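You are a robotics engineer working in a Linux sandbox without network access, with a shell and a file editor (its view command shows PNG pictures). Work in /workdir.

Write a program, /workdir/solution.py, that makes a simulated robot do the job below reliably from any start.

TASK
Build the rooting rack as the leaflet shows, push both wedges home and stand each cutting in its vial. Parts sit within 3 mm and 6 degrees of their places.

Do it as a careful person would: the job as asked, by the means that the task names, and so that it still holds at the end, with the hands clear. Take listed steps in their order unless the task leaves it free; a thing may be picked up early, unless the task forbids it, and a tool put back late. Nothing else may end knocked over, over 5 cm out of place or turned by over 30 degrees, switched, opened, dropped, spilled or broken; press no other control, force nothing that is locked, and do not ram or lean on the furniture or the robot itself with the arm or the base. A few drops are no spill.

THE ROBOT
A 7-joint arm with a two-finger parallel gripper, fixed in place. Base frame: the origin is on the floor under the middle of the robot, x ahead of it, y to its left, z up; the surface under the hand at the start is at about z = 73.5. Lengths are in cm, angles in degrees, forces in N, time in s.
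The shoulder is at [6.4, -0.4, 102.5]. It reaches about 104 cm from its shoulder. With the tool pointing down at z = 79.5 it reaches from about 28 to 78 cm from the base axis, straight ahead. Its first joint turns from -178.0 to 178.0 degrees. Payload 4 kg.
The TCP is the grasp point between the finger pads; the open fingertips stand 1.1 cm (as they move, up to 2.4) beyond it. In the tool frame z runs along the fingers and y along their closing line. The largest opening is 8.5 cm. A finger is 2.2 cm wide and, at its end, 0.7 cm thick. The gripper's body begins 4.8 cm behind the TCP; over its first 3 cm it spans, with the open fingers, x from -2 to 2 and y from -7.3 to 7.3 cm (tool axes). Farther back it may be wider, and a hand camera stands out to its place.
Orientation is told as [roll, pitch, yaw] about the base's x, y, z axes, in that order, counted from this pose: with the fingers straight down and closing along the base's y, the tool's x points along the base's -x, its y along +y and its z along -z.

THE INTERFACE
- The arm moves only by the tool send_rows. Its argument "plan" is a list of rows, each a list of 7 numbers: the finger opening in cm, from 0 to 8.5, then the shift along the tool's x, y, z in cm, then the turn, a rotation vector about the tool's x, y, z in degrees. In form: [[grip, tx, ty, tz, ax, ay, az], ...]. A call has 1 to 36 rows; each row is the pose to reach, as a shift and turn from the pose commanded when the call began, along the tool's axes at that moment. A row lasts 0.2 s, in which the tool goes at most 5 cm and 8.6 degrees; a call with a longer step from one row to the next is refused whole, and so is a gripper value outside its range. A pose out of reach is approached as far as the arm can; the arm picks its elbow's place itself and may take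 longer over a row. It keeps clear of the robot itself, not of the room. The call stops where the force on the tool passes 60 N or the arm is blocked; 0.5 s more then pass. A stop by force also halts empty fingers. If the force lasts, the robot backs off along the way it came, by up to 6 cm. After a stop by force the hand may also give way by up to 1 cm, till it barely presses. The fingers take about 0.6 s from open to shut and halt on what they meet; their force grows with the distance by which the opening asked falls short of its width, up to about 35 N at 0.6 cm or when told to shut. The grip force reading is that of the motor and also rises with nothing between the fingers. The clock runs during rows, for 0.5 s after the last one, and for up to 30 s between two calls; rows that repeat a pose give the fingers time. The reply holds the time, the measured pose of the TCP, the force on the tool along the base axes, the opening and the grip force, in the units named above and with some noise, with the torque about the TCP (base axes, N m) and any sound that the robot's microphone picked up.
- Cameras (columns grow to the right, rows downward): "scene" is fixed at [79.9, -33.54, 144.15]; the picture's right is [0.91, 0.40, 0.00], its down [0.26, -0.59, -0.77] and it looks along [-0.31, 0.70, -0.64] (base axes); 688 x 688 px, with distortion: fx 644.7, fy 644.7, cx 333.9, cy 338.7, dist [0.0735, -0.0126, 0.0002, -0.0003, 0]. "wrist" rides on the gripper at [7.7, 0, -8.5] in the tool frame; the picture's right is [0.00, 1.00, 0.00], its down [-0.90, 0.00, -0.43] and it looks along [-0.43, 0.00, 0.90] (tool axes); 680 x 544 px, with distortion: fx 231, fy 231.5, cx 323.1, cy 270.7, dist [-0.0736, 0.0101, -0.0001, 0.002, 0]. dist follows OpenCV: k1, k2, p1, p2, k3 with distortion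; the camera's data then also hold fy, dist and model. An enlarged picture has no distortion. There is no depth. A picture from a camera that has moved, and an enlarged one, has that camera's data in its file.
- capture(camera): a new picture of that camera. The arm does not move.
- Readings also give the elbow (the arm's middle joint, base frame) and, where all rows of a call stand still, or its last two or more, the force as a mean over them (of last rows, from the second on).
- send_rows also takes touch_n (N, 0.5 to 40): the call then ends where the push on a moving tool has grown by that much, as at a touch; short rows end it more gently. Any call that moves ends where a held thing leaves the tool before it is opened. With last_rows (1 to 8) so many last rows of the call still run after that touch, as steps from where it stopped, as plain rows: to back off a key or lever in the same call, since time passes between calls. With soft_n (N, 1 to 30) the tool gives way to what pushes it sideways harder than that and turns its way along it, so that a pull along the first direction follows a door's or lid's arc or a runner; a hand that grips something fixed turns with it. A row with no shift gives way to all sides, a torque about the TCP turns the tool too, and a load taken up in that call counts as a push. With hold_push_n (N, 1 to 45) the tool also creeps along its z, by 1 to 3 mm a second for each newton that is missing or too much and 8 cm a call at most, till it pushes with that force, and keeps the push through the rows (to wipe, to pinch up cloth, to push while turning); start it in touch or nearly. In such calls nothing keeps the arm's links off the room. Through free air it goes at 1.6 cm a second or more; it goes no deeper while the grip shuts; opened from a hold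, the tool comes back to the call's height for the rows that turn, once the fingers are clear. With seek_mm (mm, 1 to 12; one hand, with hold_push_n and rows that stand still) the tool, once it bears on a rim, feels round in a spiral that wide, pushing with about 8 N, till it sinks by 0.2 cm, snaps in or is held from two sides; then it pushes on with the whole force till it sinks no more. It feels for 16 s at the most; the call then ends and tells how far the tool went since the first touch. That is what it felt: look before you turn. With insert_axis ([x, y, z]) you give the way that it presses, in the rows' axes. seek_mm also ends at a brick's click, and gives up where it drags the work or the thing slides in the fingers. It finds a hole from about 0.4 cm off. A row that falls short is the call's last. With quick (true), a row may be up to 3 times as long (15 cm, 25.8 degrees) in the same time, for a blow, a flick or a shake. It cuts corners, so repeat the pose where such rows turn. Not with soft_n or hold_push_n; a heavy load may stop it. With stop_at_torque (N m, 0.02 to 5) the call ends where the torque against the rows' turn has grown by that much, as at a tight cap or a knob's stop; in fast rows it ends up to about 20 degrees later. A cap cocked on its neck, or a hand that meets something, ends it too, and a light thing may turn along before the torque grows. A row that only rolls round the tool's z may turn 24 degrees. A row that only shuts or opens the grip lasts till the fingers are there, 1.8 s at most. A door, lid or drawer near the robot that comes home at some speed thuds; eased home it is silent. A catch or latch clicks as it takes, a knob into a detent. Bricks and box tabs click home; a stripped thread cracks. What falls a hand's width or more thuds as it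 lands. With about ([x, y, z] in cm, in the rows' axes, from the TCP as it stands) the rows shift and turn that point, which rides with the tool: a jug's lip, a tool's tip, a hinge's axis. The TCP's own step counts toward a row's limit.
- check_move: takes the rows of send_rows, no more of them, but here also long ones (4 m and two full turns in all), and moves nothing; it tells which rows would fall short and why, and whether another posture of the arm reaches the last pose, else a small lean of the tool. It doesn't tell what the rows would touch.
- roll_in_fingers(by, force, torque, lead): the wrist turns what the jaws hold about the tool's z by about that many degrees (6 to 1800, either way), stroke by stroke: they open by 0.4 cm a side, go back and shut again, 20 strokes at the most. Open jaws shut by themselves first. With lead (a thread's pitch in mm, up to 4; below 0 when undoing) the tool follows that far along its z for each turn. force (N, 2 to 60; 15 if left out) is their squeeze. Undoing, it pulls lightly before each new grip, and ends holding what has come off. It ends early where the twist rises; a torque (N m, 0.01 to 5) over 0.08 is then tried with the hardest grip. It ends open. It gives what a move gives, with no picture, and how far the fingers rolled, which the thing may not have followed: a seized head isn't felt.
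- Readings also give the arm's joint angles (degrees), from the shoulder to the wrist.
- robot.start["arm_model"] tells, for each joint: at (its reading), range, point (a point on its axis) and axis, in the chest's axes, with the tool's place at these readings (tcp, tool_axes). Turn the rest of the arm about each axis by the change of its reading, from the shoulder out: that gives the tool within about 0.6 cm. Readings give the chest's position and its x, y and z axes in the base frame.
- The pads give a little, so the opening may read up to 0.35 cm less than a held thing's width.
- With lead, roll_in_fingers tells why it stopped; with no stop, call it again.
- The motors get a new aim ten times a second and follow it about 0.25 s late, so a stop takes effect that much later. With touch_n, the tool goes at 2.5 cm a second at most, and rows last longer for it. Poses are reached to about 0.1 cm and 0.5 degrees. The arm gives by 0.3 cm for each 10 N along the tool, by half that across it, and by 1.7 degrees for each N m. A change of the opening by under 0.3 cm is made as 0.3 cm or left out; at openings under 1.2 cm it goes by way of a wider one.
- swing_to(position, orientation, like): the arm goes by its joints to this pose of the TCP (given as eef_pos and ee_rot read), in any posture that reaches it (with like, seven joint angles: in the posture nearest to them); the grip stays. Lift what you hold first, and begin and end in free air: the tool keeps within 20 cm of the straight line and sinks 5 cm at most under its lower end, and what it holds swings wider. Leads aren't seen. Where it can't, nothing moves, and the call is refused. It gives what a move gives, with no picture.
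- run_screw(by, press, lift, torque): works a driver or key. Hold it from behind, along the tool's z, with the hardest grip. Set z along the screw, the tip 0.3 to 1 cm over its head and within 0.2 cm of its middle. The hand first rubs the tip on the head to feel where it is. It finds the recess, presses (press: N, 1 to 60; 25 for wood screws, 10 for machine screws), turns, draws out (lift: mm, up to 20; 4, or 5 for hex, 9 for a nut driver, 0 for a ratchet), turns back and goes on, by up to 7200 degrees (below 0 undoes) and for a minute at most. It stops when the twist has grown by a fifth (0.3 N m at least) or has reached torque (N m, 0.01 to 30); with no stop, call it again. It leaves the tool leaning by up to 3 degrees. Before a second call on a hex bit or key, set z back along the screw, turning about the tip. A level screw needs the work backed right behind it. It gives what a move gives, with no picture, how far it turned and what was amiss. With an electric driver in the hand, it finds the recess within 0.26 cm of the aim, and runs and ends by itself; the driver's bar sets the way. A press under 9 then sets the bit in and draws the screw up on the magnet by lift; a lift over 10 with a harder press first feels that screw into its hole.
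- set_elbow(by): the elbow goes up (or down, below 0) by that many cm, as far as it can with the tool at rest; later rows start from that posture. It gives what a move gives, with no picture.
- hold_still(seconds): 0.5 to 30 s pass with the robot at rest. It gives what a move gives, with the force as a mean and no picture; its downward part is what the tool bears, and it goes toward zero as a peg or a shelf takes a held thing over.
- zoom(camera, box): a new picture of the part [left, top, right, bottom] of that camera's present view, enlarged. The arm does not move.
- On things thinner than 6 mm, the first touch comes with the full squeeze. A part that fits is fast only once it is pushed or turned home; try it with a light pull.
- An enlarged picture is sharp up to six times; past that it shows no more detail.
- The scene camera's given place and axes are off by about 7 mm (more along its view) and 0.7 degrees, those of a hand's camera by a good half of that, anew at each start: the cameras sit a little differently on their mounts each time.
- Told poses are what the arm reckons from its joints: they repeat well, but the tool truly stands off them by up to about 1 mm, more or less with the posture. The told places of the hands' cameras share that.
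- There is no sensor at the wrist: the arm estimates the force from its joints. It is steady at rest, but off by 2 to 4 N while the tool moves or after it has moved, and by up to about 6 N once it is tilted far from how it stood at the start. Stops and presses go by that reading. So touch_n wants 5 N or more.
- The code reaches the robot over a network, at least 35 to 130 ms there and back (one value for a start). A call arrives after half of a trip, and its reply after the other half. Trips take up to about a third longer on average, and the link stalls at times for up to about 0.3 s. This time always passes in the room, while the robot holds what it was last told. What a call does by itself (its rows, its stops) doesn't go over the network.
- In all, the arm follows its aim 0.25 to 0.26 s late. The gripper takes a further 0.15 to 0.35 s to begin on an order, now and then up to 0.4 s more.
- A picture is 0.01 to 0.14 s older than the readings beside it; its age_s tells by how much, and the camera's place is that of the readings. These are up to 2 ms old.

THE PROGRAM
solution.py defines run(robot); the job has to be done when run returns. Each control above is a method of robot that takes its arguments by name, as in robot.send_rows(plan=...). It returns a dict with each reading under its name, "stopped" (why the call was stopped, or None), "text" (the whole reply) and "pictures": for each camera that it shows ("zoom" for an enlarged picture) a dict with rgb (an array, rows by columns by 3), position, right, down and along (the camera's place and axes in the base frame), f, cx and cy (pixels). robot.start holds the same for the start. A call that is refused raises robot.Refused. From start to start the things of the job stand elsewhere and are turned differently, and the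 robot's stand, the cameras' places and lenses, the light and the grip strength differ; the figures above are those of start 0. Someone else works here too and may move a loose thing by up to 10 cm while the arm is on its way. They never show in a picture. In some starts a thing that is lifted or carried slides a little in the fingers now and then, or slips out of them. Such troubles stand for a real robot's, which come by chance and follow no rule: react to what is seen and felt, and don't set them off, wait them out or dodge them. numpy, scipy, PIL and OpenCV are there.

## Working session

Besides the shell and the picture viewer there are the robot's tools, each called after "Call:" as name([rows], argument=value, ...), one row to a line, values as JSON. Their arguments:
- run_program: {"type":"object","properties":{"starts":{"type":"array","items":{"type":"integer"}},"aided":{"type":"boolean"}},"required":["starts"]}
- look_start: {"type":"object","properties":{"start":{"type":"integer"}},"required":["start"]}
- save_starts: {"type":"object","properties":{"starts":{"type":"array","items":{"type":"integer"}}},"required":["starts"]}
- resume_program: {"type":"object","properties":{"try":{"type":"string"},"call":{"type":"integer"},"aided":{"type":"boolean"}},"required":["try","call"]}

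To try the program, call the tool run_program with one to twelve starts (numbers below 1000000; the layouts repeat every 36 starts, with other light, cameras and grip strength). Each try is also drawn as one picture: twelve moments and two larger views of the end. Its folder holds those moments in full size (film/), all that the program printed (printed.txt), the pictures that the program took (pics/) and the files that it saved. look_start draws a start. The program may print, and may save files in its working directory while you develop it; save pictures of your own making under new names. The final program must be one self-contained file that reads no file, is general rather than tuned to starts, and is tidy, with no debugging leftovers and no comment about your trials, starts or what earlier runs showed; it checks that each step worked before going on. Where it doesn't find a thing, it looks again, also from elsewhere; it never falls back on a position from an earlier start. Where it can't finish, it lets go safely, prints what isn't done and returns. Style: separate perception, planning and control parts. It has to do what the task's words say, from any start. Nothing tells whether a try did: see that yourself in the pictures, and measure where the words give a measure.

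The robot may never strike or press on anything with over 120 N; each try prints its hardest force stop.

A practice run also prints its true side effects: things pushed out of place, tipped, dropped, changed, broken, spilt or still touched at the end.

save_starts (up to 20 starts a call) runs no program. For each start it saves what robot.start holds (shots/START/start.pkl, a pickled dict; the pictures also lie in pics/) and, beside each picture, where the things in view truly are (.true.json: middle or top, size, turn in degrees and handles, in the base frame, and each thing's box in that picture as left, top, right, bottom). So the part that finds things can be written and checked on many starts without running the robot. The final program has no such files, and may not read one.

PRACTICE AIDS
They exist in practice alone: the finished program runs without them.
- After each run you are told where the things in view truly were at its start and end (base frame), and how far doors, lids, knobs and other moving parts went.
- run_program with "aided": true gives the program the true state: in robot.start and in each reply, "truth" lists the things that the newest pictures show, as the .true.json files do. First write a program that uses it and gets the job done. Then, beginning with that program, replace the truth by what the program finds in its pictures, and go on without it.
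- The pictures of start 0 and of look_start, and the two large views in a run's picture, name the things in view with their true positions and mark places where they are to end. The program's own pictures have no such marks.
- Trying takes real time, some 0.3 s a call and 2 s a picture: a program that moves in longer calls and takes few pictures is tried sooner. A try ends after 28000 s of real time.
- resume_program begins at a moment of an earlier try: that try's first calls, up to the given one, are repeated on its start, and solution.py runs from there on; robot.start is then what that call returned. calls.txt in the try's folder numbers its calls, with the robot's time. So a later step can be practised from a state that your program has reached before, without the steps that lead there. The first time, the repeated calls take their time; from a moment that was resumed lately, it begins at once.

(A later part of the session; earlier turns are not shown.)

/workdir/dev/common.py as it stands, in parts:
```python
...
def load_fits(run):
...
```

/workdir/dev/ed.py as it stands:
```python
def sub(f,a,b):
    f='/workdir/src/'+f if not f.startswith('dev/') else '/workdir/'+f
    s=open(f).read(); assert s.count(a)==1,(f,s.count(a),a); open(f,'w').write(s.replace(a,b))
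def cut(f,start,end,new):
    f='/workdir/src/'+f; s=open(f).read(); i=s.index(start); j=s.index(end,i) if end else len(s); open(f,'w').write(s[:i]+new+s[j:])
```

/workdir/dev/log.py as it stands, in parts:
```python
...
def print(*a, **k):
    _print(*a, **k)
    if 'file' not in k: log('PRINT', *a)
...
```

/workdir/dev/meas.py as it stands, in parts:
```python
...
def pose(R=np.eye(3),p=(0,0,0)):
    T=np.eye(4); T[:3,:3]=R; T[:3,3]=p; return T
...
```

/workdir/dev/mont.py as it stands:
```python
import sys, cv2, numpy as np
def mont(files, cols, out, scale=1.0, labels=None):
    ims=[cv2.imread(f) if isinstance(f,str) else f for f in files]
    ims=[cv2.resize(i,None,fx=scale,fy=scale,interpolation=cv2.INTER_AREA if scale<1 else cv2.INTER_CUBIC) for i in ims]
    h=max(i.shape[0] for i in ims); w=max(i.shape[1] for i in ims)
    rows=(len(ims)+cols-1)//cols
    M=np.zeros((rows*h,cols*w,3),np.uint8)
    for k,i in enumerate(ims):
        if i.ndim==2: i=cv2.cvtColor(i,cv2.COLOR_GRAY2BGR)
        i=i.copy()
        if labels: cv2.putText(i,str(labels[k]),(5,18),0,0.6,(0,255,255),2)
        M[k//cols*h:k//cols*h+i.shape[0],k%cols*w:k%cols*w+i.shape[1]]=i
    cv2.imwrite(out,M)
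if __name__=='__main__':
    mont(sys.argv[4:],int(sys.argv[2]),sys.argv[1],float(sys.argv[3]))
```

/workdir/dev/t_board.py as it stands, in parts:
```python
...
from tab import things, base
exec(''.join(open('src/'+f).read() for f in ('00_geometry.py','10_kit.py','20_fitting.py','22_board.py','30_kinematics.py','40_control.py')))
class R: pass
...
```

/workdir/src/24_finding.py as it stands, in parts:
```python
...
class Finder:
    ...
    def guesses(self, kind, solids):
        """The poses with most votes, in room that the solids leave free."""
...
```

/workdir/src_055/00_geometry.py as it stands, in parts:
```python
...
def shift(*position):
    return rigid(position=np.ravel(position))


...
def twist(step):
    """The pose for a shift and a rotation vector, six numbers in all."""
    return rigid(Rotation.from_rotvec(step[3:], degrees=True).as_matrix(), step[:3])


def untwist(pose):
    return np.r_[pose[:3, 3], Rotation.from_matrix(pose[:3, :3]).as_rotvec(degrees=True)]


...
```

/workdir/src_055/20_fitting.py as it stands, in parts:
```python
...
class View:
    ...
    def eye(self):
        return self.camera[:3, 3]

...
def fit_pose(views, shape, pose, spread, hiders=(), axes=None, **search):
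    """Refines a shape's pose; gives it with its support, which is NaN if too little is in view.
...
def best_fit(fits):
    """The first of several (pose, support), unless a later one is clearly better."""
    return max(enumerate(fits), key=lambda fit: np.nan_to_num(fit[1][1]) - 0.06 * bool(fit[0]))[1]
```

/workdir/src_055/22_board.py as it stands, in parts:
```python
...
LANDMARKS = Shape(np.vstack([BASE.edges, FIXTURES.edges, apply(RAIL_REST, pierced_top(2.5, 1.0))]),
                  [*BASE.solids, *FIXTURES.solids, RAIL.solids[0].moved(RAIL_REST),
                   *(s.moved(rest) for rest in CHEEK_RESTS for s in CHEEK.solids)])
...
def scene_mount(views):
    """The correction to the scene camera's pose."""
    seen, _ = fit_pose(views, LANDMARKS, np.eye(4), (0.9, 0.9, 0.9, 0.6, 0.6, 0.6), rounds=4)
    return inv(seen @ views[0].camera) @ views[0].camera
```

```bash
cd /workdir; cat src/50_scout.py; cat dev/common.py; cat dev/log.py; ls runs | tail -40
```

```text
# ==================================================================================================
# Perception with the arm's help: keeping track of the bench
# ==================================================================================================

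# Where the hand stands, to which side of it the camera is, and how far the fingers lean.
SURVEY = [((20, -11, 22), 180, 12), ((-8, -11, 23), 180, 20), ((-39, -9, 22), 180, 5),
          ((-30, -8, 22), 90, -10), ((0, -5, 22), 90, -62), ((0, -8, 22), 90, -10),
          ((31, -8, 20), 90, -10), ((38, -9, 20), 0, 5), ((8, -11, 23), 0, 20),
          ((-22, -9, 22), 0, 12)]
FAR_SIDE = [((x, 8, 22), 90, -25) for x in span(34)]
UNSEEN_LEAFLET = box(span(50), (0, 40), (-1, 0)).moved(shift(0, 10, 0) @ LEAFLET_LEAN)


class Scout:
    """Takes pictures and brings the bench up to date with them."""

    def __init__(self, arm, bench):
        self.arm, self.bench, self.searches = arm, bench, 0
        self.elusive = set()    # parts that seemed gone, and turned out not to be

    def tour(self, stops, solids):
        """Wrist views from those of the stops that the arm can get to."""
        arm, views = self.arm, []
        arm.grip(8.5)
        skin = hand_skin(arm.opening)
        for stop in stops if arm.joints[6] > 0 else stops[::-1]:
            with suppress(Hindered):
                arm.travel(lookout(arm.kinematics, leaning(*stop), skin, solids), skin, solids)
                views.append(arm.look())
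        return views

    def get_bearings(self):
        """Locates the board and calibrates both cameras; gives the wrist views that did it."""
        arm = self.arm
        pictures = arm.robot.start["pictures"]
        views = [arm.view(picture, camera) for camera, picture in pictures.items()]
        for _ in range(3):
            arm.set_board(np.eye(4))
            arm.set_board(guess_board([arm.locate(view) for view in views]))
            afar = self.sight([shift(x, -7, 0)[:3, 3] + span(np.array([13, 12, 0]))
                               for x in (-24, 0, 24)], "scene")
            tour = self.tour(SURVEY, [BLANKET.swollen(2.0), UNSEEN_LEAFLET])
            board, _ = fit_pose(tour, LANDMARKS, np.eye(4), (1.2, 1.2, 0.4, 0, 0, 1.2))
            arm.set_board(arm.board @ board)
            board, mount, support = calibrate([arm.locate(view) for view in tour])
            if support > 0.6:
                arm.set_board(arm.board @ board)
                arm.mount_errors.update(wrist=mount, scene=scene_mount([*map(arm.locate, afar)]))
                return [*map(arm.locate, tour)]
            views += [*tour, afar[0]]
        raise GiveUp("the work board was not found")

    def survey(self):
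        """Finds board, leaflet and parts; gives the order of the cuttings on the leaflet."""
        bench, views = self.bench, self.get_bearings()
        bench.reference = board_colour(views)
        bench.leaflet, _ = find_leaflet(views, bench.reference)
        self.find_lost(views)
        for distance in (0, 4, -4):
            order = read_leaflet(views, bench.leaflet)
            if order:
                return order
            x, y, _ = bench.leaflet[:3, 3]
            views += self.tour([((x + distance, y - 12, 17), 90, -55)], bench.obstacles())
        raise GiveUp("the leaflet could not be read")

    def find_lost(self, views):
        """Looks in the views for every part whose whereabouts are unknown."""
        bench = self.bench
        finder = Finder(views, bench.reference, bench.hiders())
        finder.discount("glass", moved(LEAFLET.solids, bench.leaflet))
        for part in bench.parts:
            finder.discount(part.kind.colours[0][0], part.solids)
        behind_leaflet = box(span(22), (-1, 40), (-2, 30)).moved(
            frame(bench.leaflet[:3, 3], Z, bench.leaflet[:3, 0]))
        for part in bench.lost():
            hiders = bench.hiders()
            solids = [behind_leaflet, *OFF_TABLE, *hiders,
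                      *(solid for other in bench.parts for solid in other.solids)]
            pose, sure = best_fit([finder.find(part.kind, solids, hiders),
                                   *(finder.near(part.kind, hint, hiders) for hint in part.hints)])
            if sure > (0.25 if part.kind is VIALS else 0.32):
                self.note_found(part, pose)
                finder.discount(part.kind.colours[0][0], part.solids)

    def note_found(self, part, pose):
        """A part that turns up just where it was keeps what is known about it."""
        for way in [pose, pose @ END_FOR_END] if part.kind is VIALS else [pose]:
            if part.hints and gap(way, part.hints[0])[0] < 0.6:
                part.pose = way
                return self.elusive.add(part)
        part.pose, part.evidence = pose, 0.02 if abs(pose[2, 2]) < 0.5 else 1.0

    def review(self, views, parts):
        """Checks that loose parts still show where they were; tells whether all do."""
        for part in parts:
            if colour_share(views, part, self.bench.reference, self.bench.hiders(part)) < 0.1:
                part.lose()
        return all(part.pose is not None for part in parts)

    def search(self, is_repeat):
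        """Looks over the table again, each time from other places, and farther after a failure."""
        self.searches += 1
        aside = 3 * heading(137 * self.searches) + self.searches % 3 * Z
        stops = [stop for stop in SURVEY if stop[2] > -45] + (FAR_SIDE if is_repeat else [])
        views = self.tour([(place + aside, *stance) for place, *stance in stops],
                          self.bench.obstacles())
        self.review(views, self.bench.known())
        self.find_lost(views)

    def sight(self, regions, camera="wrist"):
        """A wide view, and an enlarged one of each set of points."""
        wide = self.arm.look(camera)
        return [wide, *(self.arm.zoom(wide, points) for points in regions)]

    def check_around(self, view, part):
        """Makes sure that nothing near the hand has been moved, maybe into its way."""
        near = [other for other in self.bench.known() if other not in {part, *self.elusive}
                and norm((other.points.mean(0) - self.arm.tool[:3, 3])[:2]) < 20]
        if not self.review([view], near):
            raise Setback("something close by is not where it was")

    def bears_out(self, views, part, pose, support):
        """Whether edges and colour agree, as far as they are in view, that the part is there."""
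        if part in self.elusive:
            return not support < 0.22
        bench = self.bench
        share = colour_share(views, Part(part.kind, pose), bench.reference, bench.hiders(part))
        return not (support < 0.33 or share < 0.1)

    def mouth_known(self, views, part, pose):
        """The pose, but end for end if more has spoken for that in a vial that was found lying."""
        if part.kind is VIALS and part.evidence < 0.5:
            part.evidence += right_way_round(views, pose, self.bench.hiders(part))
            if part.evidence < 0:
                pose, part.evidence = pose @ END_FOR_END, -part.evidence
        return pose

    def confirm(self, part):
        """Takes a close look at a loose part and corrects its pose; gives the wide view."""
        views, hiders = self.sight([part.points]), self.bench.hiders(part)
        pose, support = best_fit(settle_pose(views, part.kind, part.pose, reach, yaw, hiders)
                                 for reach, yaw in ((0.3, 4), (0.1, 1), (1.0, 12)))
        if part.kind is WEDGES:
            rival = best_fit(settle_pose(views, part.kind, other, 0.5, 6, hiders)
                             for other in other_rests(part.kind, pose))
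            if rival[1] > max(0.55, support + 0.1):
                pose, support = rival
        pose = self.mouth_known(views[1:], part, pose)
        distance, angle = gap(pose, part.pose)
        if not self.bears_out(views, part, pose, support):
            part.lose()
            raise Setback(f"the {part.kind.name} is not where it was")
        part.pose = pose
        if distance > 1.0 or angle > 15:
            raise Setback(f"the {part.kind.name} lies otherwise than it seemed")
        return views[0]

    def in_hand(self, views, move):
        """How the tool stands to the part between its fingers; None if that cannot be made out."""
        tool, part = self.arm.tool, move.part
        squash = self.arm.width / move.width if part.kind.is_soft else 1
        flattened = tool @ np.diag([1, squash, 1, 1])
        pose, support = held_pose(views, part.kind.shape, flattened @ inv(move.grasp),
                                  tool @ shift(1.3 * Z), self.bench.hiders(part))
        if support < (0.15 if part in self.elusive else 0.26):
            return None
        return twist(untwist(inv(self.mouth_known(views[1:], part, pose)) @ flattened))

    def follow_rack(self, views, about, load):
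        """Corrects the pose of the rack, which stands loose, if it has clearly shifted."""
        bench = self.bench
        by, support = best_fit(
            fit_pose(views, bench.rack_top(), np.eye(4), (reach, reach, 0, 0, 0, yaw),
                     bench.hiders() + load, about) for reach, yaw in ((0.15, 0.4), (0.8, 3)))
        distance, angle = gap(about, by @ about)
        if support > 0.35 and (distance > 0.2 or angle > 0.5):
            bench.move_rack(by)

    def at_rack(self, seat, part, pose):
        """Views of a part at a seat from both cameras, each trued to the rack as it shows there."""
        bench, middle = self.bench, self.bench.base @ seat.pose
        load = [solid.swollen(0.1) for solid in moved(part.kind.shape.opaque, pose)]
        regions = [apply(middle, mouth + span(np.full(3, 3.5))) for mouth in seat.mouths]
        views = self.sight(regions) + self.sight(regions, "scene")[1:]
        self.follow_rack(views, middle, load)
        for view in views:
            across = frame(middle[:3, 3], np.mean(regions, (0, 1)) - view.eye, view.camera[:3, 0])
            seen, support = fit_pose([view], bench.rack_top(), np.eye(4), (0.1, 0.1, 0, 0, 0, 0),
                                     bench.hiders() + load, across)
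            if support > 0.35:
                view.camera = inv(seen) @ view.camera
        return views

    def check_seated(self, seat, part, place):
        """Measures a part that should be at a place on the base."""
        bench = self.bench
        views = self.at_rack(seat, part, bench.base @ place)
        spread = np.array([0.08, 0.08, 0.08, 0.6, 0.6, 0.6 if part.kind.turns else 0])

        def fit(pose, scale, **search):
            return fit_pose(views, part.kind.shape, pose, scale * spread, bench.hiders(part),
                            **search)

        fits = [fit(bench.base @ place, scale, trust=100) for scale in (1, 7)]
        if part.kind is SLATES:  # it can come to rest on an end of its slot
            fits.append(fit(fit(bench.base @ place, 7, trust=5, guesses=400)[0], 1, trust=100))
        part.pose, support = best_fit(fits)
        if not self.bears_out(views, part, part.pose, support):
            part.lose()
        if part.pose is None or not seat.takes(bench.base, part.pose):
            raise Setback(f"the {part.kind.name} does not sit in its place")
import sys, pickle, time, glob, numpy as np, cv2
sys.path.insert(0,'/workdir'); sys.path.insert(0,'/workdir/dev')
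from solution import *
from mont import mont
np.set_printoptions(suppress=True,linewidth=170,precision=2)
class R: pass
def load(path,cal=True):
    d=pickle.load(open(path,'rb')); r=R(); r.start=d['start']; arm=Arm(r); arm.set_board(d['board'])
    cam=lambda p: rigid(Rotation.from_matrix(np.c_[p['right'],p['down'],p['along']]).as_matrix(),p['position'])
    mount=inv(told_tool(r.start))@cam(r.start['pictures']['wrist'])
    views=[arm.view(p,'wrist') for p,_ in d['pics']]
    for v in views: v.told=(v.told[0],v.told[0]@inv(mount)); arm.locate(v)
    if cal:
        board,sup=fit_pose(views,LANDMARKS,np.eye(4),(1.2,1.2,0.4,0,0,1.2))
        arm.set_board(arm.board@board); [arm.locate(v) for v in views]
        b,m,sup=calibrate(views)
        arm.set_board(arm.board@b); arm.mount_errors['wrist']=m; [arm.locate(v) for v in views]
        d['sup']=sup
    return d,arm,views
def bgr(v): return cv2.cvtColor(np.clip(v.rgb,0,255).astype(np.uint8),cv2.COLOR_RGB2BGR)
def truths(d,arm):
    out=[]; by=untwist(arm.board)[5]
    for t in d['truth']:
        p=apply(inv(arm.board),t['centre'])
        if not any(n==t['name'] and norm(p-q)<0.5 for n,q,_,_ in out): out.append((t['name'],p,(t['yaw']-by+180)%360-180,t['tilt']))
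    return out
SURVEYS=['runs/008_start0/survey.pkl']+sorted(glob.glob('runs/009_*/survey.pkl'),key=lambda s:int(s.split('start')[1].split('/')[0]))
def overlay(v,shape,pose,hiders=(),size=400,green=False,pad=1.3,others=()):
    uv=v.project(apply(pose,shape.skin)); lo,hi=np.clip(uv.min(0),0,v.size),np.clip(uv.max(0),0,v.size); c=(lo+hi)/2; h=max((hi-lo).max()/2*pad,10); k=size/(2*h)
    M=np.array([[k,0,size/2-k*c[0]],[0,k,size/2-k*c[1]]])
    src=bgr(v) if not green else cv2.cvtColor(np.clip(128+greenness(v.rgb)*500,0,255).astype(np.uint8),cv2.COLOR_GRAY2BGR)
    im=cv2.warpAffine(src,M,(size,size),flags=cv2.INTER_CUBIC)
    for sh,po,col in ((shape,pose,(0,0,255)),*[(a,b,(255,255,0)) for a,b in others]):
        for pc in visible_pieces(v,sh,po,hiders):
            for q in (v.project(apply(po,pc[::3]))@M[:,:2].T+M[:,2]):
                if 0<=q[0]<size-1 and 0<=q[1]<size-1: im[int(round(q[1])),int(round(q[0]))]=col; im[int(round(q[1]))+(q[1]<size-2),int(round(q[0]))]=col
    return im
import solution as SOL, os
def load_fits(run):
    F=pickle.load(open(f'runs/{run}/fits.pkl','rb')); cache={}
    files=sorted((f for f in os.listdir(f'runs/{run}/pics') if f.endswith('.png') and not f.startswith('000')),key=lambda f:int(f.split('_')[0]))
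    names={c:[f] for c,f in zip(pickle.load(open(f'runs/{run}/piccalls.pkl','rb')),files)}; names[0]=['000_scene.png','000_wrist.png']
    def view(d,off=0):
        v=View.__new__(View); v.__dict__.update(d); c=d['call']-off
        fn=[n for n in names[c] if c or v.name in n][0]
        v.rgb=np.float32(cv2.imread(f'runs/{run}/pics/{fn}')[...,::-1])
        return v
    for f in F:
        f['get']=lambda off=0,f=f:[view(d,off) for d in f['views']]; f['calls']=[d['call'] for d in f['views']]
        f['name']=f['shape'] if isinstance(f['shape'],str) else 'rack'
        f['shape']=getattr(SOL,f['shape']) if isinstance(f['shape'],str) else Shape(f['shape'],BASE.solids)
        f['hiders']=[Solid(*h) for h in f['hiders']]
    return F


# ---- development logging (not part of the final program) ----
import pickle, time, traceback, sys, copy
np.set_printoptions(suppress=True, linewidth=200, precision=2)
_LOG = open('log.txt', 'w'); _T0 = time.time(); _S = dict(n=0, job=None, truth=None); _FITS = []
def log(*a):
    print(f"#{_S['n']}", *a, file=_LOG, flush=True)
class _Spy:
    def __init__(self, robot): self._r = robot; self.start = robot.start; self.Refused = robot.Refused
    def __getattr__(self, name):
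        f = getattr(self._r, name)
        def call(**k):
            try: r = f(**k)
            except self.Refused as e:
                log('REFUSED', name, str(e)[:150]); raise
            _S['n'] += 1
            for p in r.get('pictures', {}).values(): p['call'] = _S['n']; _S.setdefault('pics', []).append(_S['n'])
            if 'truth' in r and r.get('pictures'): _S['truth'] = r['truth']
            if 'eef_pos' in r:
                arm = _S['job'].arm; T = inv(arm.board) @ told_tool(r)
                snd = [l[:80] for l in r['text'].replace('heard: \n','heard: ').split('\n') if 'sound' in l or 'heard' in l]
                log(f"  {name[:5]} n{len(k.get('plan', []))}", {a: b for a, b in k.items() if a not in ('plan', 'position', 'orientation', 'like')} or '', f"t{r['t']:.0f}", T[:3, 3], 'F', np.round(arm.board[:3, :3].T @ r['force'], 1), 'g', r['grip_width'], r['grasp_force'], (r['stopped'] or '')[:70], *snd)
            return r
        return call
_vi = View.__init__
def _view_init(self, picture, *a):
    _vi(self, picture, *a); self.call = picture.get('call', 0)
View.__init__ = _view_init
def _light(v):
    w = copy.copy(v); w.rgb = None; return w.__dict__
_fp = fit_pose
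_NAMES = {id(globals()[n]): n for n in 'BASE CHEEK SLATE RAIL WEDGE VIAL CUTTING LEAFLET LANDMARKS'.split()}
def fit_pose(views, shape, pose, spread, hiders=(), axes=None, **k):
    out, s = _fp(views, shape, pose, spread, hiders, axes, **k)
    chain = [sys._getframe(i).f_code.co_name for i in (1, 2, 3, 4, 5)]
    if 'find' not in chain and 'held_pose' not in chain:
        A = pose if axes is None else axes
        who = next(c for c in chain if c not in ('settle_pose', '<listcomp>', '<genexpr>', 'best_fit', '<lambda>', 'fit'))
        log(' fit', who, _NAMES.get(id(shape), 'rack'), [v.call for v in views][:4], untwist(inv(A) @ out @ inv(pose) @ A), f's{s:.2f}', 'at', out[:3, 3])
        _FITS.append(dict(who=who, shape=_NAMES.get(id(shape)) or shape.edges, views=[_light(v) for v in views], pose=pose, spread=spread, hiders=[(h.pose, h.half, h.is_round) for h in hiders], axes=axes, out=out, s=s, k=k))
    return out, s
_hp = held_pose
def held_pose(views, shape, pose, A, hiders):
    out, s = _hp(views, shape, pose, A, hiders)
    log(' held', _NAMES.get(id(shape)), [v.call for v in views][:4], untwist(inv(A) @ out @ inv(pose) @ A), f's{s:.2f}', 'at', out[:3, 3])
    _FITS.append(dict(who='in_hand', shape=_NAMES.get(id(shape)), views=[_light(v) for v in views], pose=pose, spread=None, hiders=[(h.pose, h.half, h.is_round) for h in hiders], axes=A, out=out, s=s, k={}))
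    return out, s
_ff = Finder.find
def _find(self, kind, *a):
    p, s = _ff(self, kind, *a); log(' found', kind.name, None if p is None else (p[:3, 3], p[:3, 2]), round(s, 2)); return p, s
Finder.find = _find
_nm = Planner.next_move
def _next(self, seat):
    m = _nm(self, seat)
    if isinstance(m, Nudge): log('PLAN nudge', m.part.kind.name, m.part.pose[:3, 3], m.stroke); return m
    f = m and bool(m.seat); tl = lambda T: round(angle_between(T[:3, 2], -Z))
    log('PLAN', seat.name, m and (m.part.kind.name, m.part.pose[:3, 3], '>', m.goal[:3, 3], f, m.width, tl(m.part.pose @ m.grasp), tl(m.goal @ m.grasp), round(m.cost, 1)))
    return m
Planner.next_move = _next
_st = Job.step
def _step(self, seat):
    b = self.bench
    if not self.hand.move: pickle.dump(dict(n=_S['n'], start={k: v for k, v in self.arm.robot.start.items() if k != 'pictures'}, board=self.arm.board, mount=self.arm.mount_errors, opening=self.arm.opening,
                     base=b.base, leaflet=b.leaflet, reference=b.reference, parts=[(p.pose, p.fitted) for p in b.parts], order=[s.name.split()[0] for s in self.seats[-4:]],
                     seats=[b.parts.index(s.part) if s.part else None for s in self.seats]), open(f"state{_S['n']}.pkl", 'wb'))
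    log('STEP', seat.name, 'real', round(time.time() - _T0))
    return _st(self, seat)
Job.step = _step
_cs = colour_share
def colour_share(views, part, *a):
    r = _cs(views, part, *a); log(' share', sys._getframe(1).f_code.co_name, part.kind.name, round(float(r), 2)); return r
_se = Scout.check_seated
def _seated(self, seat, part, place):
    try: _se(self, seat, part, place)
    finally: log('SEATED', seat.name, part.pose is not None and np.array(seat.miss(self.bench.base, part.pose)))
Scout.check_seated = _seated
def restore(robot, path):
    d = pickle.load(open(path, 'rb')); now = robot.start
    robot.start = d['start']
    job = _S['job'] = Job(robot); arm, b = job.arm, job.bench
    arm.reading, arm.mount_errors, arm.opening = now, d['mount'] if isinstance(d['mount'], dict) else dict(wrist=d['mount'], scene=np.eye(4)), d['opening']; arm.set_board(d['board'])
    b.base = d.get('base', np.eye(4))
    b.leaflet, b.reference = d['leaflet'], d['reference']
    for p, (pose, fitted) in zip(b.parts, d['parts']): p.pose, p.fitted = pose, fitted
    job.seats = rack_seats(d['order'])
    for s, k in zip(job.seats, d['seats']): s.part = None if k is None else b.parts[k]
    _S['n'] = d['n']; arm.told_aim = told_tool(now)
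    return job
def main(robot):
    job = _S['job'] = Job(robot); job.run()
_print = print
def print(*a, **k):
    _print(*a, **k)
    if 'file' not in k: log('PRINT', *a)
def run(robot):
    try: main(_Spy(robot))
    except Exception: print(traceback.format_exc()[-900:])
    pickle.dump(_FITS, open('fits.pkl', 'wb')); pickle.dump(_S.get('pics', []), open('piccalls.pkl', 'wb'))
    print('calls', _S['n'], 'real', round(time.time() - _T0), 't', _S['job'].arm.reading['t'])

def resume(robot, path):
    job = restore(robot, path)
    job.scout.survey = lambda: None; seats = job.seats; globals()['rack_seats'] = lambda o: seats; fl = job.fill
    job.fill = lambda seat: seat.part or fl(seat); job.run()
053_start23
053_start24
053_start25
053_start9
054_start110
054_start147
054_start184
054_start221
054_start24
054_start259
054_start298
054_start335
054_start372
054_start416
054_start453
054_start474
055_start474
055_start510
055_start562
055_start601
055_start631
055_start649
055_start693
055_start720
055_start777
055_start810
055_start841
055_start872
056_start1010
056_start1049
056_start1087
056_start1126
056_start1168
056_start1205
056_start1244
056_start1283
056_start1299
056_start908
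056_start942
056_start990
```

```bash
cd /workdir; cat > dev/t_sm.py <<'EOF'
from common import *
import itertools
runs=sorted(r for r in os.listdir('runs') if r[:3] in sys.argv[1].split(',') and os.path.exists(f'runs/{r}/fits.pkl'))
for r in runs:
    try: F=[f for f in load_fits(r) if f['who']=='scene_mount']
    except Exception as e: print(r,'ERR',e); continue
    if not F: continue
    f=F[0]; views=f['get']()
    t=time.process_time()
    res=[fit_pose(views,LANDMARKS,shift(x,0,0),(0.9,0.9,0.9,0.6,0.6,0.6),rounds=4) for x in (0,-1.5,1.5)]
    dt=time.process_time()-t
    print(r,f"rec {f['s']:.2f}",untwist(f['out']),' | ',*[f"{s:.2f}" for p,s in res],untwist(max(res,key=lambda a:a[1])[0]),f'{dt:.1f}s',flush=True)
EOF
OMP_NUM_THREADS=1 dev/py dev/t_sm.py 053,054,055,056
```

```text
053_start0 rec 0.94 [-1.03  0.1  -1.76  0.25 -0.43  0.67]  |  0.94 0.94 0.95 [-1.03  0.1  -1.76  0.25 -0.43  0.67] 0.6s
053_start1 rec 0.94 [-0.33 -0.2  -0.5   0.06  0.3  -0.15]  |  0.94 0.94 0.93 [-0.33 -0.2  -0.5   0.06  0.3  -0.15] 0.4s
053_start15 rec 0.91 [ 0.77 -0.02  1.71  0.03 -0.84  0.14]  |  0.91 0.89 0.93 [ 0.77 -0.01  1.7   0.03 -0.85  0.14] 0.4s
053_start19 rec 0.94 [-0.04  0.75 -1.36  0.2  -0.45  0.1 ]  |  0.94 0.93 0.94 [-0.04  0.74 -1.36  0.2  -0.45  0.1 ] 0.5s
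053_start23 rec 0.92 [-0.83  1.17 -0.91  0.18  0.31  0.32]  |  0.92 0.92 0.38 [-0.83  1.17 -0.91  0.19  0.32  0.32] 0.4s
053_start24 rec 0.95 [-1.04 -0.84 -0.9  -0.5  -0.04  0.27]  |  0.95 0.95 0.38 [-1.04 -0.83 -0.9  -0.5  -0.04  0.27] 0.5s
053_start25 rec 0.94 [-0.48  0.54 -0.52  0.15  0.11 -0.2 ]  |  0.94 0.94 0.94 [-0.48  0.54 -0.52  0.15  0.11 -0.2 ] 0.4s
053_start9 rec 0.94 [ 0.96 -0.22 -0.09 -0.22 -0.21 -0.12]  |  0.94 0.93 0.94 [ 0.96 -0.22 -0.09 -0.22 -0.21 -0.12] 0.5s
054_start110 rec 0.93 [ 0.67  1.82 -0.72  0.54  0.07 -0.58]  |  0.93 0.40 0.94 [ 0.67  1.82 -0.72  0.54  0.07 -0.58] 0.5s
054_start147 rec 0.91 [ 0.55  0.66 -0.74 -0.51 -0.39  0.58]  |  0.91 0.91 0.90 [ 0.55  0.66 -0.74 -0.51 -0.39  0.58] 0.3s
054_start184 rec 0.95 [ 0.57  1.28 -0.05  0.2  -0.03 -0.76]  |  0.95 0.94 0.95 [ 0.57  1.28 -0.05  0.2  -0.03 -0.76] 0.4s
054_start221 rec 0.90 [-0.61 -1.3   0.81 -0.   -0.06 -0.46]  |  0.90 0.88 0.91 [-0.61 -1.3   0.81 -0.   -0.06 -0.46] 0.3s
054_start24 rec 0.95 [-1.02 -0.83 -0.91 -0.5  -0.04  0.26]  |  0.95 0.95 0.38 [-1.02 -0.83 -0.91 -0.5  -0.04  0.26] 0.4s
054_start259 rec 0.93 [-1.62 -0.96 -0.38 -0.19  0.24  0.19]  |  0.93 0.94 0.40 [-1.62 -0.95 -0.38 -0.19  0.24  0.19] 0.5s
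054_start298 rec 0.93 [-0.53 -1.03 -0.72  0.05  0.47 -0.68]  |  0.93 0.93 0.92 [-0.53 -1.03 -0.72  0.05  0.47 -0.68] 0.4s
054_start335 rec 0.95 [ 0.16  0.16 -0.14  0.05 -0.3   0.53]  |  0.95 0.94 0.95 [ 0.16  0.16 -0.14  0.05 -0.3   0.53] 0.4s
054_start372 rec 0.39 [-0.45 -0.04  1.74  0.07 -0.2   0.36]  |  0.39 0.46 0.90 [ 1.81 -0.08  1.85 -0.12 -0.75  0.16] 0.5s
054_start416 rec 0.94 [ 0.22 -0.37 -1.12 -0.04  0.09 -0.03]  |  0.94 0.94 0.95 [ 0.22 -0.37 -1.12 -0.04  0.09 -0.03] 0.5s
054_start453 rec 0.95 [-1.43  0.87 -0.99  0.23  0.61 -0.23]  |  0.95 0.94 0.94 [-1.43  0.87 -0.99  0.23  0.61 -0.23] 0.5s
054_start474 rec 0.93 [-0.39  0.43 -0.21 -0.28  0.1  -0.21]  |  0.93 0.93 0.93 [-0.39  0.43 -0.21 -0.28  0.1  -0.21] 0.5s
055_start474 rec 0.93 [-0.39  0.43 -0.21 -0.28  0.1  -0.21]  |  0.93 0.93 0.93 [-0.39  0.43 -0.21 -0.28  0.1  -0.21] 0.5s
055_start510 rec 0.93 [ 1.44  0.29 -0.19 -0.16 -0.63  0.1 ]  |  0.93 0.92 0.93 [ 1.44  0.29 -0.2  -0.15 -0.62  0.1 ] 0.4s
055_start562 rec 0.91 [ 1.08  0.49  0.71  0.5  -0.53 -0.17]  |  0.91 0.90 0.92 [ 1.08  0.49  0.71  0.49 -0.53 -0.17] 0.4s
055_start601 rec 0.96 [ 0.02 -0.05 -0.04 -0.23 -0.46 -0.02]  |  0.96 0.95 0.95 [ 0.02 -0.05 -0.04 -0.23 -0.46 -0.02] 0.5s
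055_start631 rec 0.93 [ 0.84 -0.13 -0.86 -0.4  -0.41  0.26]  |  0.93 0.92 0.92 [ 0.84 -0.13 -0.86 -0.4  -0.41  0.26] 0.3s
055_start649 rec 0.94 [-0.52  0.46 -1.12 -0.38  0.17  0.07]  |  0.94 0.94 0.94 [-0.52  0.46 -1.12 -0.38  0.17  0.07] 0.4s
055_start693 rec 0.94 [ 0.56  0.21 -0.57  0.57  0.48 -0.25]  |  0.94 0.93 0.93 [ 0.56  0.21 -0.57  0.57  0.48 -0.25] 0.3s
055_start720 rec 0.94 [-0.74 -0.13 -0.98 -0.58  0.22 -0.48]  |  0.94 0.93 0.94 [-0.74 -0.13 -0.98 -0.58  0.22 -0.48] 0.4s
055_start777 rec 0.94 [-0.46 -0.54 -1.54 -0.4   0.35  0.08]  |  0.94 0.94 0.36 [-0.46 -0.54 -1.54 -0.4   0.35  0.08] 0.4s
055_start810 rec 0.91 [-1.41  0.1  -1.    0.2   0.49  0.26]  |  0.91 0.92 0.37 [-1.4   0.1  -1.01  0.2   0.49  0.26] 0.3s
055_start841 rec 0.94 [-1.76 -0.56 -0.3   0.1   0.39  0.38]  |  0.94 0.95 0.36 [-1.76 -0.56 -0.3   0.1   0.39  0.38] 0.4s
055_start872 rec 0.91 [-0.03 -0.04  0.38  0.29  0.07 -0.09]  |  0.91 0.91 0.91 [-0.03 -0.04  0.38  0.29  0.07 -0.09] 0.5s
056_start1010 rec 0.93 [-0.3  -0.03  1.18  0.36  0.04  0.36]  |  0.93 0.93 0.91 [-0.3  -0.03  1.17  0.37  0.05  0.36] 0.4s
056_start1049 rec 0.39 [-1.52  1.08  1.61  0.66  0.22 -0.37]  |  0.39 0.39 0.94 [ 1.19  1.19  1.49  0.78  0.19 -0.42] 0.5s
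056_start1087 rec 0.92 [-0.57 -0.66 -1.05 -0.38  0.28  0.01]  |  0.92 0.92 0.90 [-0.57 -0.66 -1.05 -0.38  0.28  0.01] 0.3s
056_start1126 rec 0.39 [ 1.87 -1.55  0.8   0.28 -0.25  0.18]  |  0.39 0.92 0.48 [-1.98 -1.84  1.17  0.01  0.51  0.61] 0.4s
056_start1168 rec 0.96 [-0.09  0.57  1.43  0.3   0.8   0.12]  |  0.96 0.95 0.95 [-0.09  0.57  1.43  0.3   0.8   0.12] 0.4s
056_start1205 rec 0.94 [-1.15  0.14  0.67 -0.4   1.16  0.06]  |  0.94 0.94 0.40 [-1.15  0.14  0.67 -0.4   1.16  0.06] 0.4s
056_start1244 rec 0.91 [-1.18 -0.   -0.22 -0.2  -0.02  1.03]  |  0.91 0.92 0.90 [-1.17 -0.   -0.22 -0.2  -0.03  1.03] 0.3s
056_start1283 rec 0.90 [-0.5  -1.8  -1.02 -0.86 -0.08 -0.23]  |  0.90 0.37 0.90 [-0.5  -1.8  -1.02 -0.85 -0.1  -0.23] 0.4s
056_start1299 rec 0.92 [-0.47  0.46  0.05  0.04  0.02  0.08]  |  0.92 0.92 0.91 [-0.47  0.46  0.05  0.04  0.02  0.08] 0.4s
056_start908 rec 0.91 [ 0.45  0.42 -1.12  0.02  0.49  0.31]  |  0.91 0.91 0.91 [ 0.45  0.42 -1.12  0.02  0.49  0.31] 0.3s
056_start942 rec 0.44 [ 0.13 -0.93  0.02 -0.18 -0.55  0.38]  |  0.44 0.95 0.41 [-1.19 -0.92 -0.02 -0.05  0.04  0.63] 0.4s
056_start990 rec 0.92 [-0.79  0.34 -0.06  0.39  0.06 -0.04]  |  0.92 0.93 0.91 [-0.79  0.34 -0.06  0.4   0.06 -0.04] 0.5s
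```

```bash
cd /workdir; cp -r src src_056; cat > /tmp/e.py <<'EOF'
import sys; sys.path.insert(0,'/workdir/dev')
from ed import *
sub('22_board.py','''    """The correction to the scene camera's pose."""
    seen, _ = fit_pose(views, LANDMARKS, np.eye(4), (0.9, 0.9, 0.9, 0.6, 0.6, 0.6), rounds=4)
''','''    """The correction to the scene camera's pose; the board's edges repeat, hence many guesses."""
    seen, _ = best_fit(
        fit_pose(views, LANDMARKS, shift(x, y, 0), (0.9, 0.9, 0.9, 0.6, 0.6, 0.6), rounds=4)
        for x in (0, -1.4, 1.4, -2.8, 2.8) for y in (0, -2, 2))
''')
EOF
python3 /tmp/e.py; dev/build.sh; cat > dev/t_sm.py <<'EOF'
from common import *
runs=sorted(r for r in os.listdir('runs') if r[:3] in sys.argv[1].split(',') and os.path.exists(f'runs/{r}/fits.pkl'))
rng=np.random.default_rng(1); bad=0;n=0
for r in runs:
    F=[f for f in load_fits(r) if f['who']=='scene_mount']
    if not F: continue
    f=F[0]; views=f['get']()
    m=scene_mount(views)
    for v in views: v.camera=v.camera@m
    s0=fit_pose(views,LANDMARKS,np.eye(4),(0.05,)*6)[1]
    true=[v.camera.copy() for v in views]; out=[]
    for k in range(3):
        e=twist(np.r_[rng.normal(size=3)*(0.9,0.9,1.3),rng.normal(size=3)*0.8])
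        for v,c in zip(views,true): v.camera=c@inv(true[0])@true[0]@inv(inv(true[0])@c)@e@(inv(true[0])@c) if False else true[0]@e@inv(true[0])@c
        cam0=views[0].camera; m=scene_mount(views)
        d=true[0]@inv(cam0@m); miss=norm(d[:3,3]); n+=1; bad+=miss>0.2
        out.append((round(norm((true[0]@inv(cam0))[:3,3]),1),round(miss,2)))
    print(r,f'{s0:.2f}',out,flush=True)
print(bad,n)
EOF
OMP_NUM_THREADS=1 timeout 560 dev/py dev/t_sm.py 055,056
```

```text
055_start474 0.93 [(np.float64(3.3), np.float64(0.0)), (np.float64(0.6), np.float64(0.0)), (np.float64(1.4), np.float64(0.01))]
055_start510 0.93 [(np.float64(1.3), np.float64(0.0)), (np.float64(2.4), np.float64(0.0)), (np.float64(5.1), np.float64(0.96))]
055_start562 0.92 [(np.float64(2.8), np.float64(0.0)), (np.float64(0.9), np.float64(0.0)), (np.float64(2.7), np.float64(0.0))]
055_start601 0.96 [(np.float64(1.9), np.float64(0.01)), (np.float64(2.3), np.float64(0.0)), (np.float64(3.1), np.float64(0.01))]
055_start631 0.93 [(np.float64(1.7), np.float64(0.01)), (np.float64(3.5), np.float64(0.0)), (np.float64(1.9), np.float64(0.0))]
055_start649 0.94 [(np.float64(3.2), np.float64(0.01)), (np.float64(2.5), np.float64(0.01)), (np.float64(2.4), np.float64(0.01))]
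055_start693 0.94 [(np.float64(1.6), np.float64(0.0)), (np.float64(2.0), np.float64(0.0)), (np.float64(6.6), np.float64(0.61))]
055_start720 0.94 [(np.float64(2.4), np.float64(0.0)), (np.float64(1.7), np.float64(0.0)), (np.float64(3.6), np.float64(0.01))]
055_start777 0.94 [(np.float64(1.4), np.float64(0.0)), (np.float64(1.6), np.float64(0.0)), (np.float64(2.8), np.float64(0.0))]
055_start810 0.92 [(np.float64(3.7), np.float64(0.01)), (np.float64(0.7), np.float64(0.0)), (np.float64(3.0), np.float64(0.0))]
055_start841 0.95 [(np.float64(6.2), np.float64(1.44)), (np.float64(2.6), np.float64(0.01)), (np.float64(3.2), np.float64(0.01))]
055_start872 0.91 [(np.float64(4.8), np.float64(1.81)), (np.float64(3.8), np.float64(0.0)), (np.float64(0.6), np.float64(0.0))]
056_start1010 0.93 [(np.float64(0.9), np.float64(0.0)), (np.float64(2.4), np.float64(0.01)), (np.float64(2.3), np.float64(0.0))]
056_start1049 0.94 [(np.float64(2.2), np.float64(0.0)), (np.float64(3.8), np.float64(0.0)), (np.float64(2.0), np.float64(0.0))]
056_start1087 0.92 [(np.float64(1.4), np.float64(0.0)), (np.float64(2.9), np.float64(0.0)), (np.float64(1.8), np.float64(0.0))]
056_start1126 0.93 [(np.float64(8.5), np.float64(9.09)), (np.float64(4.1), np.float64(0.02)), (np.float64(1.4), np.float64(0.01))]
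056_start1168 0.96 [(np.float64(2.2), np.float64(0.0)), (np.float64(3.2), np.float64(0.0)), (np.float64(1.1), np.float64(0.0))]
056_start1205 0.94 [(np.float64(1.7), np.float64(0.01)), (np.float64(2.9), np.float64(0.0)), (np.float64(3.7), np.float64(0.0))]
056_start1244 0.92 [(np.float64(1.8), np.float64(0.0)), (np.float64(3.0), np.float64(0.0)), (np.float64(3.4), np.float64(0.01))]
056_start1283 0.92 [(np.float64(1.6), np.float64(0.0)), (np.float64(3.3), np.float64(0.01)), (np.float64(2.4), np.float64(0.01))]
056_start1299 0.92 [(np.float64(1.3), np.float64(0.0)), (np.float64(4.3), np.float64(0.0)), (np.float64(3.2), np.float64(0.0))]
056_start908 0.91 [(np.float64(2.0), np.float64(0.01)), (np.float64(1.8), np.float64(0.0)), (np.float64(1.4), np.float64(0.01))]
056_start942 0.95 [(np.float64(2.6), np.float64(0.0)), (np.float64(2.6), np.float64(0.01)), (np.float64(3.8), np.float64(0.05))]
056_start990 0.93 [(np.float64(2.4), np.float64(0.01)), (np.float64(0.9), np.float64(0.0)), (np.float64(3.4), np.float64(0.0))]
5 72
```

```bash
cd /workdir; cat src/60_job.py; cat dev/lg
```

```text
# ==================================================================================================
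# Control: picking, placing and fitting
# ==================================================================================================

TOUCH = 8.0     # N; a push that counts as a touch
SQUEEZE = 1.0   # by so much the opening asked falls short of the width of a hard part
PARKED = leaning((0, -16, 32), 90, -25)

# Where to aim after each miss: along the hand camera's line of sight, which it judges worst,
# and across it.
FEELERS = 0.12 * np.array([(0, 0), (0, 0), (1, 0), (-1, 0), (0, 1), (0, -1)])


def rocked(stroke):
    """Shifts along a stroke that go up and down through the play of a wedge in its slot.

    A wedge that rubs all the way drags the loose rack along.
    """
    rows = np.arange(29)
    heights = 0.1 * np.cos(np.pi * rows / 3) * np.minimum(1, (28 - rows) / 5)
    return np.outer(np.minimum(1, rows / 21), stroke) + np.outer(heights, Z)


def feed_path(entry):
    """The offsets from its goal that a part passes on its way into a seat."""
    length, out = norm(entry), unit(entry)
    to_go = [length + 0.3]
    if not out[2]:
        return to_go[0] * out + 0.05 * Z + rocked(-to_go[0] * out)
    while to_go[-1] > -0.08:
        is_free = 1.6 < to_go[-1] < length - 0.5
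        to_go.append(max(-0.08, to_go[-1] - (0.4 if is_free else 0.12)))
    return np.outer(to_go, out)


class Hand:
    """Carries out transfers, checking each step by sight and touch."""

    def __init__(self, arm, bench, scout, planner):
        self.arm, self.bench, self.scout, self.planner = arm, bench, scout, planner
        self.move = None            # the transfer whose part is in the fingers
        self.target = np.eye(4)     # the tool pose that the hand is making for

    @property
    def load(self):
        return [self.move.part] if self.move else []

    def points(self):
        """The hand and what it holds, in the tool frame."""
        held = [apply(inv(self.move.grasp), part.kind.shape.skin) for part in self.load]
        return np.vstack([hand_skin(round(self.arm.width, 1)), *held])

    def over(self, tool, posture):
        """The pose raised till hand and load are clear of everything loose, and its posture."""
        tool = shift(max(0, ABOVE_VIALS - apply(tool, self.points())[:, 2].min()) * Z) @ tool
        postures, reached = self.arm.kinematics.follow(tool[None], posture[None])
        return tool if reached[0] else self.arm.kinematics.forward(postures)[0][0], postures[0]

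    def rise(self):
        self.arm.glide(self.over(self.arm.aim, self.arm.joints)[0], 3.0)

    def go_over(self, tool, posture, offset=0 * Z):
        self.target = tool
        posture = self.over(shift(offset) @ tool, posture)[1]
        self.arm.travel(posture, self.points(), self.bench.obstacles(*self.load))

    def lower(self, tool):
        """Goes straight to a pose near things; nothing should be met on the way."""
        if self.arm.glide(tool, touch_n=TOUCH) or gap(self.arm.tool, tool)[0] > 0.5:
            raise Hindered("the hand was held up")

    def reach(self, part, grasp, width, posture):
        """Brings the hand to a pose given in a part's frame, looking at the part on the way."""
        def tool():
            if self.planner.room((part.pose @ grasp)[None], hand_sweep(width), [part])[0] < 0.06:
                raise Setback(f"no room for the fingers at the {part.kind.name}")
            return part.pose @ grasp

        self.arm.grip(width and width + PLAY)
        self.go_over(part.pose @ grasp, posture, 3.5 * Z)
        self.scout.check_around(self.scout.confirm(part), part)
        if self.arm.tool[2, 3] > tool()[2, 3] + 5:
            self.lower(shift(2.5 * Z) @ tool())
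            self.scout.confirm(part)
        self.lower(tool())

    def nudge(self, push):
        arm, part = self.arm, push.part
        self.reach(part, push.tool, 0, push.posture)
        arm.glide(shift(push.stroke) @ arm.aim, 0.3, touch_n=6)
        arm.glide(shift(-0.3 * unit(push.stroke)) @ arm.aim)
        part.pose = push.goal
        part.lose()
        self.rise()

    def pick(self, move):
        arm, part = self.arm, move.part
        self.reach(part, move.grasp, move.width, move.pick)
        if part.kind.is_soft:
            arm.grip_gently(move.width)
        else:
            arm.grip(max(0, move.width - SQUEEZE))
        give = 0.9 if part.kind.is_soft else 0.5
        if not (arm.feels_something and -0.3 < move.width - arm.width < give):
            arm.grip(move.width + PLAY)
            part.lose()
            raise Hindered(f"the {part.kind.name} was not gripped")
        self.move, arm.hold = move, "light" if part.kind.is_soft else "firm"
        part.lose()
        arm.glide(shift(1.5 * Z) @ arm.aim, 0.5)
        self.rise()

    def let_go(self):
        arm, move, self.move = self.arm, self.move, None
        arm.grip(move.width + PLAY)
        arm.glide(arm.aim @ shift(0, 0, -3), 1.0)

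    def replan(self):
        """Finds a way on with the grasp that the hand has, or else one to put the load down."""
        self.move = self.planner.onward(self.move) or self.planner.retreat(self.move)

    def give_back(self, reason):
        self.move = self.planner.retreat(self.move)
        raise Setback(f"the {self.move.part.kind.name} {reason}")

    def adopt(self, grasp):
        """Takes over the grasp as it was measured, and plans anew if the load has slid."""
        move = self.move
        if grasp is None:
            self.scout.elusive.add(move.part)
            if move.seat:
                self.give_back("cannot be made out in the fingers")
            return
        (distance, angle), move.grasp = gap(move.grasp, grasp), grasp
        if distance > 0.5 or angle > 4:
            self.replan()
            raise Setback(f"the {move.part.kind.name} has slid in the fingers")

    def seen_grasp(self):
        region = [apply(self.arm.tool @ inv(self.move.grasp), self.move.part.kind.shape.skin)]
        views = self.scout.sight(region) + self.scout.sight(region, "scene")[1:]
        return self.scout.in_hand(views, self.move)

    def has_load(self):
        """Whether the load is still in the fingers; a light hold is not always felt."""
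        return (self.arm.feels_something
                or self.arm.hold == "light" and self.seen_grasp() is not None)

    def set_down(self):
        arm, move = self.arm, self.move
        self.go_over(move.goal @ move.grasp, move.place)
        self.adopt(self.seen_grasp())
        self.lower(shift(2.0 * Z) @ move.goal @ move.grasp)
        arm.glide(move.goal @ move.grasp, 0.2, touch_n=6)
        self.let_go()
        move.part.pose = move.goal
        if move.is_retreat:  # it may not have been held as it seemed
            move.part.lose()
        self.rise()

    def gauge(self, place):
        """Looks at the load at its seat; gives the grasp, the way to go and the line of sight."""
        arm, move = self.arm, self.move
        views = self.scout.at_rack(move.seat, move.part, arm.tool @ inv(move.grasp))
        grasp = self.scout.in_hand(views, move)
        pose = inv(self.bench.base) @ arm.tool @ inv(move.grasp if grasp is None else grasp)
        return grasp, (pose - place)[:3, 3] @ unit(move.seat.entry), views[0].eye - arm.tool[:3, 3]

    def feed(self, tools, pushes):
        """Follows tool poses till a touch; pushes on down from one that may only be a rub."""
        for _ in range(pushes):
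            if not self.arm.trace(tools, touch_n=6):
                return
            below = [tool for tool in tools if tool[2, 3] < self.arm.tool[2, 3] - 0.05]
            if not 2 < len(below) < len(tools) - 1:
                return
            tools = below

    def find_socket(self, place, grasp, to_go):
        """Swings a vial about its hole in the rail till its foot enters the socket.

        Drawn back through the rail, it would lift the frame off the base.
        """
        move, hole = self.move, (RAIL_SEAT + 0.5 - SOCKET_FLOOR) * Z
        for feeler in FEELERS[1:]:
            if to_go < 0.85 or grasp is None or gap(grasp, move.grasp)[1] > 8:
                return
            move.grasp = grasp
            swung = self.bench.base @ place @ twist([*hole, *15 * feeler, 0]) @ shift(-hole)
            self.feed([swung @ shift(offset) @ grasp for offset in feed_path(to_go * Z)], 3)
            grasp, to_go, _ = self.gauge(place)

    def slide_in(self, place):
        """Feeds the load into its seat, by sight and till a touch."""
        arm, move, entry = self.arm, self.move, self.move.seat.entry
        length, out = norm(entry), unit(entry)

        def tool_at(offset):
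            return self.bench.base @ shift(offset) @ place @ move.grasp

        self.lower(tool_at(entry + 0.8 * out + 0.25 * Z))
        grasp, _, sight = self.gauge(place)
        across = unit(np.cross(out, sight))
        for feeler in FEELERS:
            self.adopt(grasp)
            path = feed_path(entry) + feeler @ [np.cross(out, across), across]
            arm.glide(tool_at(path[0]), 0.5)
            self.feed([*map(tool_at, path[1:])], 4 if out[2] else 1)
            grasp, to_go, _ = self.gauge(place)
            if move.part.kind is VIALS and to_go < length - 0.9:
                return self.find_socket(place, grasp, to_go)
            if to_go < (0.45 if out[2] else 0.8):
                return
            back = self.bench.base[:3, :3] @ out * max(1.5, length + 0.8 - to_go)
            arm.trace([shift(offset) @ arm.aim for offset in rocked(back)])
            grasp, _, _ = self.gauge(place)
        self.give_back("would not go in")

    def fit(self):
        """Takes the load to its seat and lets go of it there."""
        move, seat, part = self.move, self.move.seat, self.move.part
        place = inv(self.bench.base) @ move.goal
        part.hints = part.hints[0], move.goal
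        self.go_over(move.goal @ move.grasp, move.place, seat.entry + Z)
        self.adopt(self.seen_grasp())
        self.slide_in(place)
        self.let_go()
        self.scout.check_seated(seat, part, place)
        self.rise()

    def press_home(self, seat, part):
        """Squeezes a started wedge and its cheek together, which leaves the rack where it is."""
        arm, bench, plan = self.arm, self.bench, self.planner.pressing(seat, part)
        if plan is None:
            raise Setback("no room for the fingers at the wedge")
        way = (part.pose - bench.base @ seat.pose)[:3, 3] * (1, 1, 0)
        arm.grip(LOCKED + norm(way) + PLAY)
        self.go_over(*plan)
        self.lower(shift(way / 2) @ plan[0])
        arm.glide(plan[0], 0.2)
        arm.grip(LOCKED - SQUEEZE)
        is_home = -0.4 < arm.width - LOCKED < 0.1
        arm.grip(LOCKED + PLAY)
        self.rise()
        self.scout.check_seated(seat, part, seat.pose)
        if not is_home:
            raise Setback("the wedge did not go home")

    def recover(self, setback=None):
        """Gets the hand back into free air after a setback, and steers clear of the same again."""
        with suppress(Setback):
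            if self.move and not self.has_load():
                self.let_go()
            self.rise()
        if isinstance(setback, Hindered):
            self.planner.shunned.append(self.target)
            if self.move:
                self.replan()

    def withdraw(self):
        """Puts down whatever is in the fingers, and takes the hand well away."""
        arm = self.arm
        for _ in range(4):
            with suppress(Setback):
                self.recover()
                if self.move:
                    self.move = self.planner.retreat(self.move)
                    self.set_down()
                self.go_over(arm.aim, arm.joints, 8 * Z)
                points, solids = self.points(), self.bench.obstacles()
                return arm.travel(lookout(arm.kinematics, PARKED, points, solids), points, solids)


# ==================================================================================================
# The job
# ==================================================================================================

ATTEMPTS = 24   # transfers and setbacks that one seat may take


class Job:
    def __init__(self, robot):
        self.arm, self.bench, self.seats = Arm(robot), Bench(), []
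        self.scout = Scout(self.arm, self.bench)
        self.planner = Planner(self.arm, self.bench)
        self.hand = Hand(self.arm, self.bench, self.scout, self.planner)
        self.unfound = []   # what the last search did not turn up

    def begin(self, seat):
        """Takes up the part that has to move next, or pushes it free."""
        bench = self.bench
        if bench.lost() != self.unfound or not bench.known(seat.kind):
            self.scout.search(is_repeat=bench.lost() == self.unfound)
            self.unfound = bench.lost()
        for part in bench.known(seat.kind):
            if seat.takes(bench.base, part.pose):
                if seat.kind is WEDGES:
                    self.hand.press_home(seat, part)
                return bench.accept(seat, part)
        move = self.planner.next_move(seat)
        if move is None:
            for part in bench.known(seat.kind):
                part.lose()
            raise Setback(f"no {seat.kind.name} is to be had")
        return self.hand.nudge(move) if isinstance(move, Nudge) else self.hand.pick(move)

    def step(self, seat):
        if not self.hand.move:
            self.begin(seat)
        if self.hand.move:
            self.hand.fit() if self.hand.move.seat else self.hand.set_down()

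    def fill(self, seat):
        for _ in range(ATTEMPTS):
            try:
                self.step(seat)
            except Setback as setback:
                print(f"{seat.name}: {setback}")
                self.hand.recover(setback)
            if seat.part:
                return
        raise GiveUp(f"the {seat.name} could not be fitted")

    def build(self):
        self.unfound = self.bench.lost()
        first_wedge, last_wedge = (seat for seat in self.seats if seat.kind is WEDGES)
        for seat in self.seats:
            self.fill(seat)
            if seat is last_wedge:  # the frame rocks till then, which eases the first one
                first_wedge.part.fitted, first_wedge.part = False, None
                self.fill(first_wedge)

    def run(self):
        try:
            self.seats = rack_seats(self.scout.survey())
            self.build()
        except (GiveUp, Setback, self.arm.robot.Refused) as reason:
            print(f"Giving up: {reason}.")
        finally:
            if self.seats:
                self.hand.withdraw()
        undone = ", ".join(seat.name for seat in self.seats if not seat.part) or "nothing"
        print("Not done:", undone if self.seats else "everything")


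def run(robot):
    Job(robot).run()


#!/bin/bash
# lg RUN from to [all]
awk -v a=$2 -v b=$3 '{n=substr($1,2)+0; if(n>=a&&n<=b)print}' /workdir/runs/$1/log.txt | if [ -z "$4" ]; then grep -v " fit follow_rack\| fit at_rack\| share \|STEP"; else cat; fi | sed 's/np.float64//g; s/array//g; s/  */ /g' | cut -c1-170
```

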